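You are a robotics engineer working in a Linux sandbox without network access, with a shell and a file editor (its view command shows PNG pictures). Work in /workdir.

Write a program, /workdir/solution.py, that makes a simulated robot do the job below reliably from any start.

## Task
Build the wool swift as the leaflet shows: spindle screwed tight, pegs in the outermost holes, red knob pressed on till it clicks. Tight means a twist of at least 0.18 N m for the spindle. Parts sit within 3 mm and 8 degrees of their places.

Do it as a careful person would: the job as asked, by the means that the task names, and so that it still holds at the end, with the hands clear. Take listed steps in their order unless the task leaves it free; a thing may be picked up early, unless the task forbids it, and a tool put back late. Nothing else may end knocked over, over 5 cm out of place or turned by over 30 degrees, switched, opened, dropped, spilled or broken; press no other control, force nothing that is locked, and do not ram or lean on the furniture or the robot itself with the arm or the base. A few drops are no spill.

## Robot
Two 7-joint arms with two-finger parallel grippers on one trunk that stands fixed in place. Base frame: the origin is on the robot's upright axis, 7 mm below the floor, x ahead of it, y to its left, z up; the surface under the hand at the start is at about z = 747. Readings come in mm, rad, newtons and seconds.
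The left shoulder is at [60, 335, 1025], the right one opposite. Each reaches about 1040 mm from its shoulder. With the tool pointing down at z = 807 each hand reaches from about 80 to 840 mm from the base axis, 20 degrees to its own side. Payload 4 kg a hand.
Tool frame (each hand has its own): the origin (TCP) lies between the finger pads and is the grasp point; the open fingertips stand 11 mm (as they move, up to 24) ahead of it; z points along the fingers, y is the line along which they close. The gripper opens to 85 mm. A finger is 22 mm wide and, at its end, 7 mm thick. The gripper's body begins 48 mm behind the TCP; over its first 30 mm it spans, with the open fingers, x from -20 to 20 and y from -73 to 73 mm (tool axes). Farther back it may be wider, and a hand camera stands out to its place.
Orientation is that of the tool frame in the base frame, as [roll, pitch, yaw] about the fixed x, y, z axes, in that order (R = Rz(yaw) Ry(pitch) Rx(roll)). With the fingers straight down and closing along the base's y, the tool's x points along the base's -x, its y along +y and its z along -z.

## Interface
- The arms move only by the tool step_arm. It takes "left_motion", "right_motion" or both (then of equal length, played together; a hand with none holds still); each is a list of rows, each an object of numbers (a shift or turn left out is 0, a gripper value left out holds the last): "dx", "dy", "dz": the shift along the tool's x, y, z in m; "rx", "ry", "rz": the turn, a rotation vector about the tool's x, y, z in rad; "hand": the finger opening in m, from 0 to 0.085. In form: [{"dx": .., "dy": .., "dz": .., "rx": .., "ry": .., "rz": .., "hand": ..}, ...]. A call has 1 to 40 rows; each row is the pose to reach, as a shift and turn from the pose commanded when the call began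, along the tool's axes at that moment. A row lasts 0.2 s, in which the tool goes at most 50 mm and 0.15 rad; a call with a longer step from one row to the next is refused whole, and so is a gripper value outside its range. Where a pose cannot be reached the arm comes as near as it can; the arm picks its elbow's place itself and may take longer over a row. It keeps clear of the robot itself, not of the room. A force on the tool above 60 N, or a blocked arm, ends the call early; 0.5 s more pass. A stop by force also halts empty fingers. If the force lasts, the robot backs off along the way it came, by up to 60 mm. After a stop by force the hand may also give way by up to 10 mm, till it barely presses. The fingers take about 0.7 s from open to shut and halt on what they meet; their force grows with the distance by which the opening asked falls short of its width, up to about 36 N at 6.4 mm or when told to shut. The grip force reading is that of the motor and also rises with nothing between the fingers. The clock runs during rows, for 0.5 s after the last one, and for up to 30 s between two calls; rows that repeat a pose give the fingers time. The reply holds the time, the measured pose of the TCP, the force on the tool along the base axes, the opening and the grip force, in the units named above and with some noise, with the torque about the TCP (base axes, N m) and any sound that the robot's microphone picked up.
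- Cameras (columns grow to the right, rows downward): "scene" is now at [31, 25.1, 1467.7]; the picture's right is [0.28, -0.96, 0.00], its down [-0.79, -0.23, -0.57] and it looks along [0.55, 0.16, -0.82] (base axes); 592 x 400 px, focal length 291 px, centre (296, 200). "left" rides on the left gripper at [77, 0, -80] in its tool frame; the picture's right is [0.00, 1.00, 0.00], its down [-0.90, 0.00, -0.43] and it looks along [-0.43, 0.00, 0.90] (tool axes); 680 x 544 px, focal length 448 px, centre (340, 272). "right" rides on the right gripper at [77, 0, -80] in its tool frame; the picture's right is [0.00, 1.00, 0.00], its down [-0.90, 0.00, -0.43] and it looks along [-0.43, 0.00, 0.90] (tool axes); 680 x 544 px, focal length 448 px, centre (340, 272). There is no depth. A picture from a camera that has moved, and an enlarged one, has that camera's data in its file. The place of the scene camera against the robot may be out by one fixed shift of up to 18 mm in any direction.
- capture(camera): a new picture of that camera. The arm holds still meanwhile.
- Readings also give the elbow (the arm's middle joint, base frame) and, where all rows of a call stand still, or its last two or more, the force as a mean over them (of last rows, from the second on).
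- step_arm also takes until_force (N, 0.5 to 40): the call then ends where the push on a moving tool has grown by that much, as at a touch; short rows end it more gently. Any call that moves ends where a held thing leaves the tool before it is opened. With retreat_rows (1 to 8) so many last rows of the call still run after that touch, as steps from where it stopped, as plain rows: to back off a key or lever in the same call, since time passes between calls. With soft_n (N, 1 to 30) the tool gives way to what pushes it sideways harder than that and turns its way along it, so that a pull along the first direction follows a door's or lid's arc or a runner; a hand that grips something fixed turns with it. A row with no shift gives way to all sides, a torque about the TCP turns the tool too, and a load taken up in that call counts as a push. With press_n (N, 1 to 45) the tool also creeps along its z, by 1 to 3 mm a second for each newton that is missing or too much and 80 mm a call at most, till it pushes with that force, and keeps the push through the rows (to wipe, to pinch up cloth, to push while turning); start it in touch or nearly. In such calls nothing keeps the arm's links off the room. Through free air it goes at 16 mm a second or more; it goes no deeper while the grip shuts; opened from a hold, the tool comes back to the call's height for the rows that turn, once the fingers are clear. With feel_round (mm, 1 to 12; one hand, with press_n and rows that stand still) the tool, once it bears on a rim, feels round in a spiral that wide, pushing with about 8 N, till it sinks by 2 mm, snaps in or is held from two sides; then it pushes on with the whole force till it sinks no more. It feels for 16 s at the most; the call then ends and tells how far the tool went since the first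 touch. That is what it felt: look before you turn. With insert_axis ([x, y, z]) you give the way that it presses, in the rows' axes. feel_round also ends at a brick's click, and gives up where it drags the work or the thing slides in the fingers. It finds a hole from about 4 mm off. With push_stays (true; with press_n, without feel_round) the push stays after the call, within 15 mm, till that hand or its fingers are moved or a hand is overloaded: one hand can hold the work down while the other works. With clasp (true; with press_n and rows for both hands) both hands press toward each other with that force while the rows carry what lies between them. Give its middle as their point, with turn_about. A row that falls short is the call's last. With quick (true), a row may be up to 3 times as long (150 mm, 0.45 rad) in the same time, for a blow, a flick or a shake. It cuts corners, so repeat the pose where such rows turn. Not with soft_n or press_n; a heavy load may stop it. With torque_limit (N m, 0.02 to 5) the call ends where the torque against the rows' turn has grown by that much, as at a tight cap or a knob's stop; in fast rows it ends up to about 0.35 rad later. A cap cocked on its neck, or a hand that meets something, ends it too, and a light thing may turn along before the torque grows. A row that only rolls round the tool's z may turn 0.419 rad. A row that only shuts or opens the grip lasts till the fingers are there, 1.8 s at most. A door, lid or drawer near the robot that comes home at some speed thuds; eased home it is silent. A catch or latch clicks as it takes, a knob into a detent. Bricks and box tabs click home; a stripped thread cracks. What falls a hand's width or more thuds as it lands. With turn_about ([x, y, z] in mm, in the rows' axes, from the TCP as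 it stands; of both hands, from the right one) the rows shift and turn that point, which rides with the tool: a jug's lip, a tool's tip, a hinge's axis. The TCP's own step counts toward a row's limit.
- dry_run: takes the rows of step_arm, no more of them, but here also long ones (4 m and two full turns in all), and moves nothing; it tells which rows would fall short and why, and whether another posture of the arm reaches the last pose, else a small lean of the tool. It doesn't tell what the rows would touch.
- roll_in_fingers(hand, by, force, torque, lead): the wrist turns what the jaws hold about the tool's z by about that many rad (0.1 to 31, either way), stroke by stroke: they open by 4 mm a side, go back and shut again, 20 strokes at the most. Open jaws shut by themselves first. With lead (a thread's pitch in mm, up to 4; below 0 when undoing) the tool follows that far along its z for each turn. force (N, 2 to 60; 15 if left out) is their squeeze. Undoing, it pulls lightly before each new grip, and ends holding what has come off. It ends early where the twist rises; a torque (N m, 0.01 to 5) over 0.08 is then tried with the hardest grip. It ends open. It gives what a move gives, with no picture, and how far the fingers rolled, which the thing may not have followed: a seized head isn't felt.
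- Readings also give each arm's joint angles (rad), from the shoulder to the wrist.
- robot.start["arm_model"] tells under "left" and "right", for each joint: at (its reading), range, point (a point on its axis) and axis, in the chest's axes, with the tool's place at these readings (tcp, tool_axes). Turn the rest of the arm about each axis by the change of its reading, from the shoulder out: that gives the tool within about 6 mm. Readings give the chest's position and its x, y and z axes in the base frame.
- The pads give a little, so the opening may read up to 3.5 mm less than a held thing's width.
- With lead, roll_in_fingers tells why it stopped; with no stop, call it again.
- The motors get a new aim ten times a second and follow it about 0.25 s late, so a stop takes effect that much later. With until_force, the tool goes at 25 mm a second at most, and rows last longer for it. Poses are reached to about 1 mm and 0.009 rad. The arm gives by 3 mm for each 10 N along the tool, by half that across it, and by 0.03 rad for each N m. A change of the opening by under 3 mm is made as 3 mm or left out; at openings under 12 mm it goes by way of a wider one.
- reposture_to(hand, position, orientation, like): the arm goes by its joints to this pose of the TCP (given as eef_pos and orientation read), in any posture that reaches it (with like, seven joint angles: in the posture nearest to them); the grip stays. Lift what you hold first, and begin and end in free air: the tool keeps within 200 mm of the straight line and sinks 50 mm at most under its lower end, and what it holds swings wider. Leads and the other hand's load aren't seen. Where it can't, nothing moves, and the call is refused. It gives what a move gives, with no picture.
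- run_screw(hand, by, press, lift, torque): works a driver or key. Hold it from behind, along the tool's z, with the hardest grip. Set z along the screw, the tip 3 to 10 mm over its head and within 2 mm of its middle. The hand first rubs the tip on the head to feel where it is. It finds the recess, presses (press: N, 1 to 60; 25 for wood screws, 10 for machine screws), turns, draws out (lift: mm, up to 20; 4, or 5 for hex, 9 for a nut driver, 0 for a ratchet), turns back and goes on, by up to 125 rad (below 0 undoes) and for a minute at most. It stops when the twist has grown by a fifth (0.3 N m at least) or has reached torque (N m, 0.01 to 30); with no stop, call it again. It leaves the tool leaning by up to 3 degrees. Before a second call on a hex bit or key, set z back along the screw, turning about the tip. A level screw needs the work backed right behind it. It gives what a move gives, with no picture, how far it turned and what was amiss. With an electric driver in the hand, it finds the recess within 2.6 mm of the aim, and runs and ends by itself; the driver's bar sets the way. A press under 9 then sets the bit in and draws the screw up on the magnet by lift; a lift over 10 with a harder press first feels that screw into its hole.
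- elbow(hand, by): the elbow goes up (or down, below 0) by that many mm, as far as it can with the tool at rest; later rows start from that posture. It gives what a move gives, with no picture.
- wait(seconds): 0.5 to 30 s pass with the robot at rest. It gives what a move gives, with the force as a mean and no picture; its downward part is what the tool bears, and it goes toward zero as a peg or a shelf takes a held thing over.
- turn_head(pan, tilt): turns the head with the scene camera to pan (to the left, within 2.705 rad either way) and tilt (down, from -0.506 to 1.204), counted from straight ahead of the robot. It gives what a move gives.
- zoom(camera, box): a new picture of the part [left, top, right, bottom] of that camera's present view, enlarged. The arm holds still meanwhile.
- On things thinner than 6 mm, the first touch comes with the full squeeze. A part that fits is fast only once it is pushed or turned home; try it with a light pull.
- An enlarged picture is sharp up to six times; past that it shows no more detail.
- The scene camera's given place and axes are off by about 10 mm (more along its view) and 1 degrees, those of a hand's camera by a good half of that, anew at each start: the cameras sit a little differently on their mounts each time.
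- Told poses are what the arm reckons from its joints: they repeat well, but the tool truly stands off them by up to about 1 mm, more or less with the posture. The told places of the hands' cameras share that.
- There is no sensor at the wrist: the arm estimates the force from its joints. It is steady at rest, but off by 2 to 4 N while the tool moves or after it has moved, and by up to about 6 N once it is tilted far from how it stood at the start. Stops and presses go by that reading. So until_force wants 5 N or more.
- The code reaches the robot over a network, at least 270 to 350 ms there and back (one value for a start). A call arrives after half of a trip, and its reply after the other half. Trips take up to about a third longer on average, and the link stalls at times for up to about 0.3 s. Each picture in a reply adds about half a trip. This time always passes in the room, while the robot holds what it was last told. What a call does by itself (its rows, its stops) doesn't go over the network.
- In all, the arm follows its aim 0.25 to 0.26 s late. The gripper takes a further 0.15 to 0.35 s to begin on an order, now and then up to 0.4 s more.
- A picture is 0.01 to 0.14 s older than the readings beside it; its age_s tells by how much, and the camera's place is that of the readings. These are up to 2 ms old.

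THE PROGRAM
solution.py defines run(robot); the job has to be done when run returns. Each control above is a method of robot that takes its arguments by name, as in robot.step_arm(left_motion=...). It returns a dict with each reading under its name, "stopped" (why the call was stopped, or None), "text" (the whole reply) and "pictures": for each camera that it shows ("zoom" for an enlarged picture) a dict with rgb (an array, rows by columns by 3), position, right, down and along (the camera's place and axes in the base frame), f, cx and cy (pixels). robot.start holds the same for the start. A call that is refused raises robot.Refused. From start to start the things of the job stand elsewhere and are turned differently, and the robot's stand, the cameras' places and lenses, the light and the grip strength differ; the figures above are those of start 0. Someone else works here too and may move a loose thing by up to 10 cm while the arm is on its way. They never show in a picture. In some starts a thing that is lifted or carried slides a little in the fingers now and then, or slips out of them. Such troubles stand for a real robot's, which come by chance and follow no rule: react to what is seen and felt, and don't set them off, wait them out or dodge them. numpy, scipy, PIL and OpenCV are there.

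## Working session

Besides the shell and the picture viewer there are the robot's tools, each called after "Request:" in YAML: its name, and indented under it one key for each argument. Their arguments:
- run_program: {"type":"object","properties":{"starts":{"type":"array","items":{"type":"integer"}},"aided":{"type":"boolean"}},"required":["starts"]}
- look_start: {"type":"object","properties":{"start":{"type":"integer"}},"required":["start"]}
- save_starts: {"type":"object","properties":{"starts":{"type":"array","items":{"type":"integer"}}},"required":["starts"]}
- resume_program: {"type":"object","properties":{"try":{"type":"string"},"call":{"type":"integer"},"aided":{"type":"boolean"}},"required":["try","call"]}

Start 0 reads:
time: 0.0
left_eef_pos: [516.8, 166.5, 1030.7]
left_orientation: [-3.142, 0.002, 3.142]
left_ft_force: [0.0, 0.0, 0.0]
left_wrist_torque: [0.0, 0.0, 0.0]
left_finger_gap: 85.1
left_gripper_force: 0.0
left_joint angles: [-0.056, 0.518, -0.672, 1.332, 0.319, 1.396, 2.536]
left_elbow: [264.9, 347.9, 1392.1]
right_eef_pos: [498.0, -218.0, 1033.5]
right_orientation: [3.141, 0.0, 3.141]
right_ft_force: [0.0, 0.0, 0.0]
right_wrist_torque: [0.0, 0.0, 0.0]
right_finger_gap: 85.1
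right_gripper_force: 0.1
right_joint angles: [-0.304, 0.494, -0.885, 1.436, 0.382, 1.389, 2.55]
right_elbow: [243.8, -395.8, 1397.0]
chest position: [0.1, 0.0, 1024.7]
chest axes: [[1.0, 0.0, 0.0], [0.0, 1.0, 0.0], [0.0, 0.0, 1.0]]
head pan, tilt: [0.281, 0.967]
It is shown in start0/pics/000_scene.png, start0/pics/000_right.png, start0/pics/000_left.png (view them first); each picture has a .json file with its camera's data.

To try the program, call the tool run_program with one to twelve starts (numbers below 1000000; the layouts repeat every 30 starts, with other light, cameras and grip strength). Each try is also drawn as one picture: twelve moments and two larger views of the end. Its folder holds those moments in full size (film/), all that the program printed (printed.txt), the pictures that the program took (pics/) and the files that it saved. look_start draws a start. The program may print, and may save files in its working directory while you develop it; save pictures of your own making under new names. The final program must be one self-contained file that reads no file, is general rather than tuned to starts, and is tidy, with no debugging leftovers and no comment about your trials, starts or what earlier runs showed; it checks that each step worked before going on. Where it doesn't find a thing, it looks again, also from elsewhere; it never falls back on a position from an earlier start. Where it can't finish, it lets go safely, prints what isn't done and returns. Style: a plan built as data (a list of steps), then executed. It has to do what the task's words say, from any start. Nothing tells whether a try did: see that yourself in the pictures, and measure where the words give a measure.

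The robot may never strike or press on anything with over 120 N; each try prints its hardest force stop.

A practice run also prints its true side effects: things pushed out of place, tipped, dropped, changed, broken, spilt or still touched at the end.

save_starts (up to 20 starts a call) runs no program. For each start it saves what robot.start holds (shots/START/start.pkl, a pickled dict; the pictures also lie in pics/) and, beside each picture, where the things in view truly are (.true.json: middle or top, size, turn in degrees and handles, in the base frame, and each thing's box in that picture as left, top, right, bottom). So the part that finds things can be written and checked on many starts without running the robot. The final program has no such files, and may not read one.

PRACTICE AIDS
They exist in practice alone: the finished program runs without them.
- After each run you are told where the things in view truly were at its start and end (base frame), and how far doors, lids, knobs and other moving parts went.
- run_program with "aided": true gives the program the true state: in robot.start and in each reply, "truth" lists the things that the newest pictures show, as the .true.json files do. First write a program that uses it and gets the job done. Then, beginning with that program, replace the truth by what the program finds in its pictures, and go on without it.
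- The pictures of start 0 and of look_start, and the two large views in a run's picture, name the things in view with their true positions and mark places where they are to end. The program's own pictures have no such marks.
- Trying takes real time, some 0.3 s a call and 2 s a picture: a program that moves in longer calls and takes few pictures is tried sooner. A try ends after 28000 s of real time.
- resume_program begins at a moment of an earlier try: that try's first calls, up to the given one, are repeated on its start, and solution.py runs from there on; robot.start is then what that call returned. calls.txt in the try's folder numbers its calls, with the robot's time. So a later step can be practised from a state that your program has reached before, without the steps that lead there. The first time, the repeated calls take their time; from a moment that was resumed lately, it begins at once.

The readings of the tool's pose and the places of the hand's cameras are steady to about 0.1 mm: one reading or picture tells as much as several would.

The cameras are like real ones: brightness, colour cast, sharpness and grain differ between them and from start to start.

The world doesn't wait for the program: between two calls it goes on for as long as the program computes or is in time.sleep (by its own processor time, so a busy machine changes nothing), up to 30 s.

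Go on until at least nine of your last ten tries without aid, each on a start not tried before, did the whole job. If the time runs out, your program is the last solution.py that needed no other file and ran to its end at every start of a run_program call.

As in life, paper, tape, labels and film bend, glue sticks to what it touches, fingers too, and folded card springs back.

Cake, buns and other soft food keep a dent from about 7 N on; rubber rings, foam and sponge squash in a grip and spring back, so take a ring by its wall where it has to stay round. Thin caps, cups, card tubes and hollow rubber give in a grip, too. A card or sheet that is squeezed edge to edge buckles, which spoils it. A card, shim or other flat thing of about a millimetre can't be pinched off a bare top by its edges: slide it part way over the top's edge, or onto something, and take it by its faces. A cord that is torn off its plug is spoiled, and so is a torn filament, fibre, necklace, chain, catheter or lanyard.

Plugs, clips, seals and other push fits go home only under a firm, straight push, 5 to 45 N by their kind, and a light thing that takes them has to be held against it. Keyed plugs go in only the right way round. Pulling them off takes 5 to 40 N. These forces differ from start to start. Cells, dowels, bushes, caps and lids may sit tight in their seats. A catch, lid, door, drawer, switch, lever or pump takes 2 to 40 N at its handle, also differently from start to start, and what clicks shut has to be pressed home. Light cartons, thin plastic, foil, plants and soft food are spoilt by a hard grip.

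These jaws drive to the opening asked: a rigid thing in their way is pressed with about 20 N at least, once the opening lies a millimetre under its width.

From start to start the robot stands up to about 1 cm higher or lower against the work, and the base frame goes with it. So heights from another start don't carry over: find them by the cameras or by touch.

```bash
cd /workdir && ls -laR . | head -50 && cat start0/pics/*.json; nproc; free -g
```

```text
.:
total 16
drwxr-xr-x  4 agent agent 4096 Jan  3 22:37 .
drwxr-xr-x 22 root  root  4096 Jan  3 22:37 ..
drwxr-xr-x  2 agent agent 4096 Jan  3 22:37 pics
drwxr-xr-x  3 agent agent 4096 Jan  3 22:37 start0

./pics:
total 8
drwxr-xr-x 2 agent agent 4096 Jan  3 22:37 .
drwxr-xr-x 4 agent agent 4096 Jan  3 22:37 ..

./start0:
total 12
drwxr-xr-x 3 agent agent 4096 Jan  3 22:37 .
drwxr-xr-x 4 agent agent 4096 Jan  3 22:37 ..
drwxr-xr-x 2 agent agent 4096 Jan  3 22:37 pics

./start0/pics:
total 1192
drwxr-xr-x 2 agent agent   4096 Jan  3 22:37 .
drwxr-xr-x 3 agent agent   4096 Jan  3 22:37 ..
-rw-r--r-- 1 agent agent    191 Jan  1  1970 000_left.json
-rw-r--r-- 1 agent agent 371386 Jan  1  1970 000_left.png
-rw-r--r-- 1 agent agent    191 Jan  1  1970 000_right.json
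-rw-r--r-- 1 agent agent 462097 Jan  1  1970 000_right.png
-rw-r--r-- 1 agent agent    194 Jan  1  1970 000_scene.json
-rw-r--r-- 1 agent agent 360929 Jan  1  1970 000_scene.png
{"position": [439.6, 165.9, 1109.2], "right": [0.0005, 1.0, -0.0007], "down": [0.902, -0.0002, 0.4319], "along": [0.4319, -0.001, -0.902], "f": 448.3, "cx": 340.0, "cy": 272.0, "age_s": 0.11}{"position": [420.7, -218.0, 1114.4], "right": [0.0001, 1.0, -0.0008], "down": [0.9028, 0.0003, 0.43], "along": [0.43, -0.0008, -0.9028], "f": 448.3, "cx": 340.0, "cy": 272.0, "age_s": 0.117}{"position": [31.0, 25.1, 1467.7], "right": [0.2775, -0.9607, 0.0], "down": [-0.7906, -0.2283, -0.5682], "along": [0.5458, 0.1576, -0.8229], "f": 291.3, "cx": 296.0, "cy": 200.0, "age_s": 0.095}2
               total        used        free      shared  buff/cache   available
Mem:               3           0           3           0           0           3
Swap:              0           0           0
```

View /workdir/start0/pics/000_scene.png

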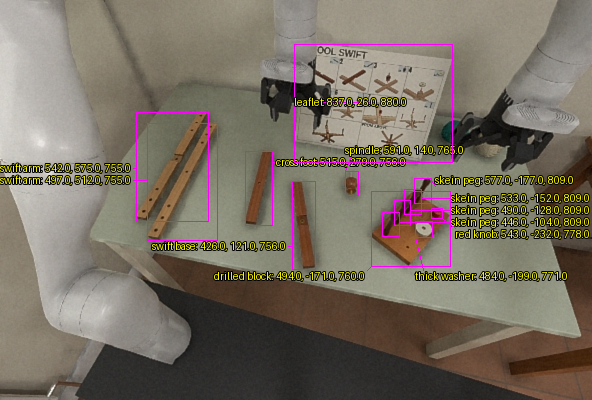

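View /workdir/start0/pics/000_right.png

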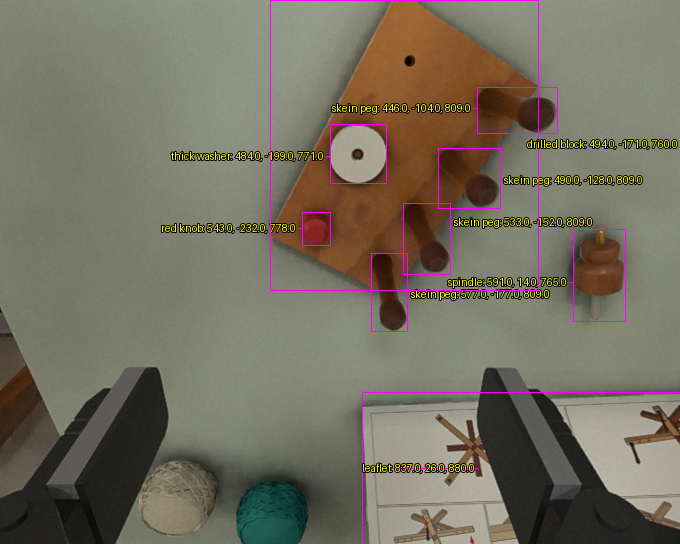

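View /workdir/start0/pics/000_left.png

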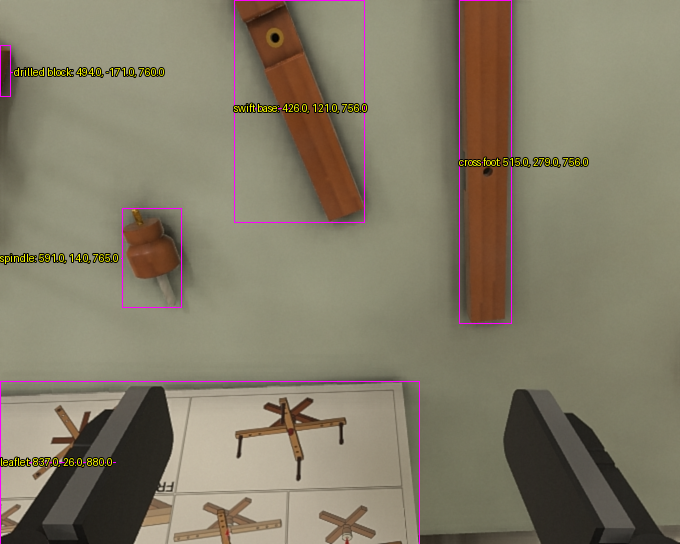

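Request:
save_starts:
  starts: [0,1,2,3,4,5,6,7,8,9,10,11,12,13,14,15,16,17,18,19]

```text
shots/0: start.pkl, pics/000_scene.true.json, pics/000_right.true.json, pics/000_left.true.json
shots/1: start.pkl, pics/000_scene.true.json, pics/000_right.true.json, pics/000_left.true.json
shots/2: start.pkl, pics/000_scene.true.json, pics/000_right.true.json, pics/000_left.true.json
shots/3: start.pkl, pics/000_scene.true.json, pics/000_right.true.json, pics/000_left.true.json
shots/4: start.pkl, pics/000_scene.true.json, pics/000_right.true.json, pics/000_left.true.json
shots/5: start.pkl, pics/000_scene.true.json, pics/000_right.true.json, pics/000_left.true.json
shots/6: start.pkl, pics/000_scene.true.json, pics/000_right.true.json, pics/000_left.true.json
shots/7: start.pkl, pics/000_scene.true.json, pics/000_right.true.json, pics/000_left.true.json
shots/8: start.pkl, pics/000_scene.true.json, pics/000_right.true.json, pics/000_left.true.json
shots/9: start.pkl, pics/000_scene.true.json, pics/000_right.true.json, pics/000_left.true.json
shots/10: start.pkl, pics/000_scene.true.json, pics/000_right.true.json, pics/000_left.true.json
shots/11: start.pkl, pics/000_scene.true.json, pics/000_right.true.json, pics/000_left.true.json
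shots/12: start.pkl, pics/000_scene.true.json, pics/000_right.true.json, pics/000_left.true.json
shots/13: start.pkl, pics/000_scene.true.json, pics/000_right.true.json, pics/000_left.true.json
shots/14: start.pkl, pics/000_scene.true.json, pics/000_right.true.json, pics/000_left.true.json
shots/15: start.pkl, pics/000_scene.true.json, pics/000_right.true.json, pics/000_left.true.json
shots/16: start.pkl, pics/000_scene.true.json, pics/000_right.true.json, pics/000_left.true.json
shots/17: start.pkl, pics/000_scene.true.json, pics/000_right.true.json, pics/000_left.true.json
shots/18: start.pkl, pics/000_scene.true.json, pics/000_right.true.json, pics/000_left.true.json
shots/19: start.pkl, pics/000_scene.true.json, pics/000_right.true.json, pics/000_left.true.json
```

Request:
save_starts:
  starts: [20,21,22,23,24,25,26,27,28,29]

```text
shots/20: start.pkl, pics/000_scene.true.json, pics/000_right.true.json, pics/000_left.true.json
shots/21: start.pkl, pics/000_scene.true.json, pics/000_right.true.json, pics/000_left.true.json
shots/22: start.pkl, pics/000_scene.true.json, pics/000_right.true.json, pics/000_left.true.json
shots/23: start.pkl, pics/000_scene.true.json, pics/000_right.true.json, pics/000_left.true.json
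shots/24: start.pkl, pics/000_scene.true.json, pics/000_right.true.json, pics/000_left.true.json
shots/25: start.pkl, pics/000_scene.true.json, pics/000_right.true.json, pics/000_left.true.json
shots/26: start.pkl, pics/000_scene.true.json, pics/000_right.true.json, pics/000_left.true.json
shots/27: start.pkl, pics/000_scene.true.json, pics/000_right.true.json, pics/000_left.true.json
shots/28: start.pkl, pics/000_scene.true.json, pics/000_right.true.json, pics/000_left.true.json
shots/29: start.pkl, pics/000_scene.true.json, pics/000_right.true.json, pics/000_left.true.json
```

```bash
cd /workdir && ls shots/0 shots/0/pics; cat shots/0/pics/000_scene.true.json; echo; python3 -c "
import pickle
d=pickle.load(open('shots/0/start.pkl','rb'))
for k,v in d.items():
    if k=='pictures':
        for c,p in v.items():
            print(c,{a:(b if a!='rgb' else b.shape) for a,b in p.items()})
    else: print(k,repr(v))
"; python3 -c "import cv2,scipy,numpy,sys;print(cv2.__version__,scipy.__version__,numpy.__version__,sys.version)"; pip list 2>/dev/null; which gcc g++
```

```text
shots/0:
pics
start.pkl

shots/0/pics:
000_left.json
000_left.png
000_left.true.json
000_right.json
000_right.png
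000_right.true.json
000_scene.json
000_scene.png
000_scene.true.json
{"time_s": 0.0, "things": [{"name": "swift base", "centre": [426.0, 121.0, 756.0], "size": [270.0, 30.0, 18.0], "yaw": 22.0, "tilt": 0, "foot_top_z": [747.0, 765.0], "box": [292, 181, 315, 269]}, {"name": "cross foot", "centre": [515.0, 279.0, 756.0], "size": [270.0, 30.0, 18.0], "yaw": 9.0, "tilt": 0, "foot_top_z": [747.0, 765.0], "box": [245, 151, 272, 225]}, {"name": "thick washer", "centre": [484.0, -199.0, 771.0], "size": [42.0, 42.0, 9.0], "yaw": 151.0, "tilt": 0, "foot_top_z": [767.0, 776.0], "box": [415, 221, 432, 237]}, {"name": "swift arm", "centre": [542.0, 575.0, 755.0], "size": [460.0, 30.0, 16.0], "yaw": 4.0, "tilt": 0, "foot_top_z": [747.0, 763.0], "box": [136, 112, 208, 221]}, {"name": "swift arm", "centre": [497.0, 512.0, 755.0], "size": [460.0, 30.0, 16.0], "yaw": 5.0, "tilt": 180, "foot_top_z": [747.0, 763.0], "box": [147, 123, 217, 240]}, {"name": "skein peg", "centre": [446.0, -104.0, 809.0], "size": [18.0, 18.0, 112.0], "yaw": 151.0, "tilt": 0, "foot_top_z": [753.0, 865.0], "box": [382, 212, 399, 236]}, {"name": "skein peg", "centre": [490.0, -128.0, 809.0], "size": [18.0, 18.0, 112.0], "yaw": 151.0, "tilt": 0, "foot_top_z": [753.0, 865.0], "box": [394, 200, 410, 225]}, {"name": "skein peg", "centre": [533.0, -152.0, 809.0], "size": [18.0, 18.0, 112.0], "yaw": 151.0, "tilt": 0, "foot_top_z": [753.0, 865.0], "box": [404, 189, 421, 214]}, {"name": "skein peg", "centre": [577.0, -177.0, 809.0], "size": [18.0, 18.0, 112.0], "yaw": 151.0, "tilt": 0, "foot_top_z": [753.0, 865.0], "box": [414, 178, 431, 203]}, {"name": "spindle", "centre": [591.0, 14.0, 765.0], "size": [38.0, 37.0, 89.0], "yaw": 101.0, "tilt": 90, "foot_top_z": [747.0, 784.0], "box": [345, 171, 358, 195]}, {"name": "red knob",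 "centre": [543.0, -232.0, 778.0], "size": [22.0, 22.0, 22.0], "yaw": -119.0, "tilt": 0, "foot_top_z": [767.0, 789.0], "box": [431, 208, 442, 218]}, {"name": "drilled block", "centre": [494.0, -171.0, 760.0], "size": [120.0, 200.0, 26.0], "yaw": -119.0, "tilt": 0, "foot_top_z": [747.0, 773.0], "box": [371, 191, 450, 266]}, {"name": "leaflet", "centre": [837.0, 26.0, 880.0], "size": [420.0, 193.0, 265.0], "yaw": -87.0, "tilt": 0, "foot_top_z": [747.0, 1012.0], "box": [294, 44, 452, 162]}]}
stopped None
text 'time: 0.0\nleft_eef_pos: [516.8, 166.5, 1030.7]\nleft_orientation: [-3.142, 0.002, 3.142]\nleft_ft_force: [0.0, 0.0, 0.0]\nleft_wrist_torque: [0.0, 0.0, 0.0]\nleft_finger_gap: 85.1\nleft_gripper_force: 0.0\nleft_joint angles: [-0.056, 0.518, -0.672, 1.332, 0.319, 1.396, 2.536]\nleft_elbow: [264.9, 347.9, 1392.1]\nright_eef_pos: [498.0, -218.0, 1033.5]\nright_orientation: [3.141, 0.0, 3.141]\nright_ft_force: [0.0, 0.0, 0.0]\nright_wrist_torque: [0.0, 0.0, 0.0]\nright_finger_gap: 85.1\nright_gripper_force: 0.1\nright_joint angles: [-0.304, 0.494, -0.885, 1.436, 0.382, 1.389, 2.55]\nright_elbow: [243.8, -395.8, 1397.0]\nchest position: [0.1, 0.0, 1024.7]\nchest axes: [[1.0, 0.0, 0.0], [0.0, 1.0, 0.0], [0.0, 0.0, 1.0]]\nhead pan, tilt: [0.281, 0.967]'
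time 0.0
left_eef_pos [516.8, 166.5, 1030.7]
left_orientation [-3.142, 0.002, 3.142]
left_ft_force [0.0, 0.0, 0.0]
left_wrist_torque [0.0, 0.0, 0.0]
left_finger_gap 85.1
left_gripper_force 0.0
left_joint angles [-0.056, 0.518, -0.672, 1.332, 0.319, 1.396, 2.536]
left_elbow [264.9, 347.9, 1392.1]
right_eef_pos [498.0, -218.0, 1033.5]
right_orientation [3.141, 0.0, 3.141]
right_ft_force [0.0, 0.0, 0.0]
right_wrist_torque [0.0, 0.0, 0.0]
right_finger_gap 85.1
right_gripper_force 0.1
right_joint angles [-0.304, 0.494, -0.885, 1.436, 0.382, 1.389, 2.55]
right_elbow [243.8, -395.8, 1397.0]
chest position [0.1, 0.0, 1024.7]
chest axes [[1.0, 0.0, 0.0], [0.0, 1.0, 0.0], [0.0, 0.0, 1.0]]
head pan, tilt [0.281, 0.967]
scene {'position': array([  31. ,   25.1, 1467.7]), 'right': array([ 0.2775, -0.9607,  0.    ]), 'down': array([-0.7906, -0.2283, -0.5682]), 'along': array([ 0.5458,  0.1576, -0.8229]), 'f': 291.3, 'cx': 296.0, 'cy': 200.0, 'age_s': 0.095, 'rgb': (400, 592, 3)}
right {'position': array([ 420.7, -218. , 1114.4]), 'right': array([ 1.e-04,  1.e+00, -8.e-04]), 'down': array([9.028e-01, 3.000e-04, 4.300e-01]), 'along': array([ 4.300e-01, -8.000e-04, -9.028e-01]), 'f': 448.3, 'cx': 340.0, 'cy': 272.0, 'age_s': 0.117, 'rgb': (544, 680, 3)}
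left {'position': array([ 439.6,  165.9, 1109.2]), 'right': array([ 5.e-04,  1.e+00, -7.e-04]), 'down': array([ 9.020e-01, -2.000e-04,  4.319e-01]), 'along': array([ 0.4319, -0.001 , -0.902 ]), 'f': 448.3, 'cx': 340.0, 'cy': 272.0, 'age_s': 0.11, 'rgb': (544, 680, 3)}
arm_model {'left': {'at': [-0.05603, 0.51906, -0.67178, 1.33204, 0.32027, 1.39609, 2.53649], 'range': [[-3.05433, 3.05433], [-2.19911, 2.19911], [-3.05433, 3.05433], [0.03491, 2.53073], [-3.05433, 3.05433], [-2.04204, 2.04204], [-3.05433, 3.05433]], 'point': [[60.0, 330.0, -128.4], [59.7, 335.4, 0.0], [163.5, 347.6, 182.7], [264.6, 348.2, 367.3], [430.3, 226.3, 333.5], [516.0, 166.8, 315.2], [516.3, 166.7, 147.8]], 'axis': [[0.0, 0.0, -1.0], [-0.056, 0.9984, 0.0], [0.4952, 0.0278, 0.8683], [0.4957, 0.8118, -0.3087], [0.8103, -0.5602, -0.1719], [0.5689, 0.8224, 0.0015], [0.0024, 0.0002, -1.0]], 'slides': [False, False, False, False, False, False, False], 'tcp': [516.7, 166.7, 5.7], 'tool_axes': [[-1.0, 0.0001, -0.0024], [0.0001, 1.0, 0.0002], [0.0024, 0.0002, -1.0]]}, 'right': {'at': [-0.30281, 0.49463, -0.88436, 1.43728, 0.38275, 1.38858, 2.5508], 'range': [[-3.05433, 3.05433], [-2.19911, 2.19911], [-3.05433, 3.05433], [0.03491, 2.53073], [-3.05433, 3.05433], [-2.04204, 2.04204], [-3.05433, 3.05433]], 'point': [[60.0, -330.0, -128.4], [58.4, -335.1, 0.0], [151.8, -371.0, 185.2], [244.2, -395.6, 372.7], [411.5, -276.2, 337.3], [497.9, -218.0, 318.1], [497.8, -217.9, 150.7]], 'axis': [[0.0, 0.0, 1.0], [0.2982, 0.9545, 0.0], [-0.4531, 0.1416, -0.8802], [-0.4609, 0.8079, 0.3672], [-0.8166, -0.5481, 0.1809], [-0.5573, 0.8303, -0.0001], [-0.0002, 0.0, 1.0]], 'slides': [False, False, False, False, False, False, False], 'tcp': [497.9, -217.9, 8.6], 'tool_axes': [[-1.0, -0.0003, -0.0002], [-0.0003, 1.0, 0.0], [0.0002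, 0.0, -1.0]]}}
4.12.0 1.16.1 2.3.5 3.13.15 (main, Aug  5 2026, 12:25:43) [GCC 15.3.0]which: no gcc in (/usr/local/sbin:/usr/local/bin:/usr/sbin:/usr/bin:/sbin:/bin)
which: no g++ in (/usr/local/sbin:/usr/local/bin:/usr/sbin:/usr/bin:/sbin:/bin)
```

```bash
cd /workdir && mkdir -p tmp && python3 -c "
import pickle,numpy as np,cv2
for g in range(3):
    ims=[]
    for s in range(g*12,g*12+12):
        if s<30:
            d=pickle.load(open(f'shots/{s}/start.pkl','rb'))
            im=np.ascontiguousarray(d['pictures']['scene']['rgb'][:,:,::-1])
            cv2.putText(im,str(s),(5,25),0,1,(0,255,255),2)
        else: im=np.zeros((400,592,3),np.uint8)
        ims.append(im)
    cv2.imwrite(f'tmp/sc{g}.png',np.vstack([np.hstack(ims[i*3:i*3+3]) for i in range(4)]))
"
```

```text
(no output)
```

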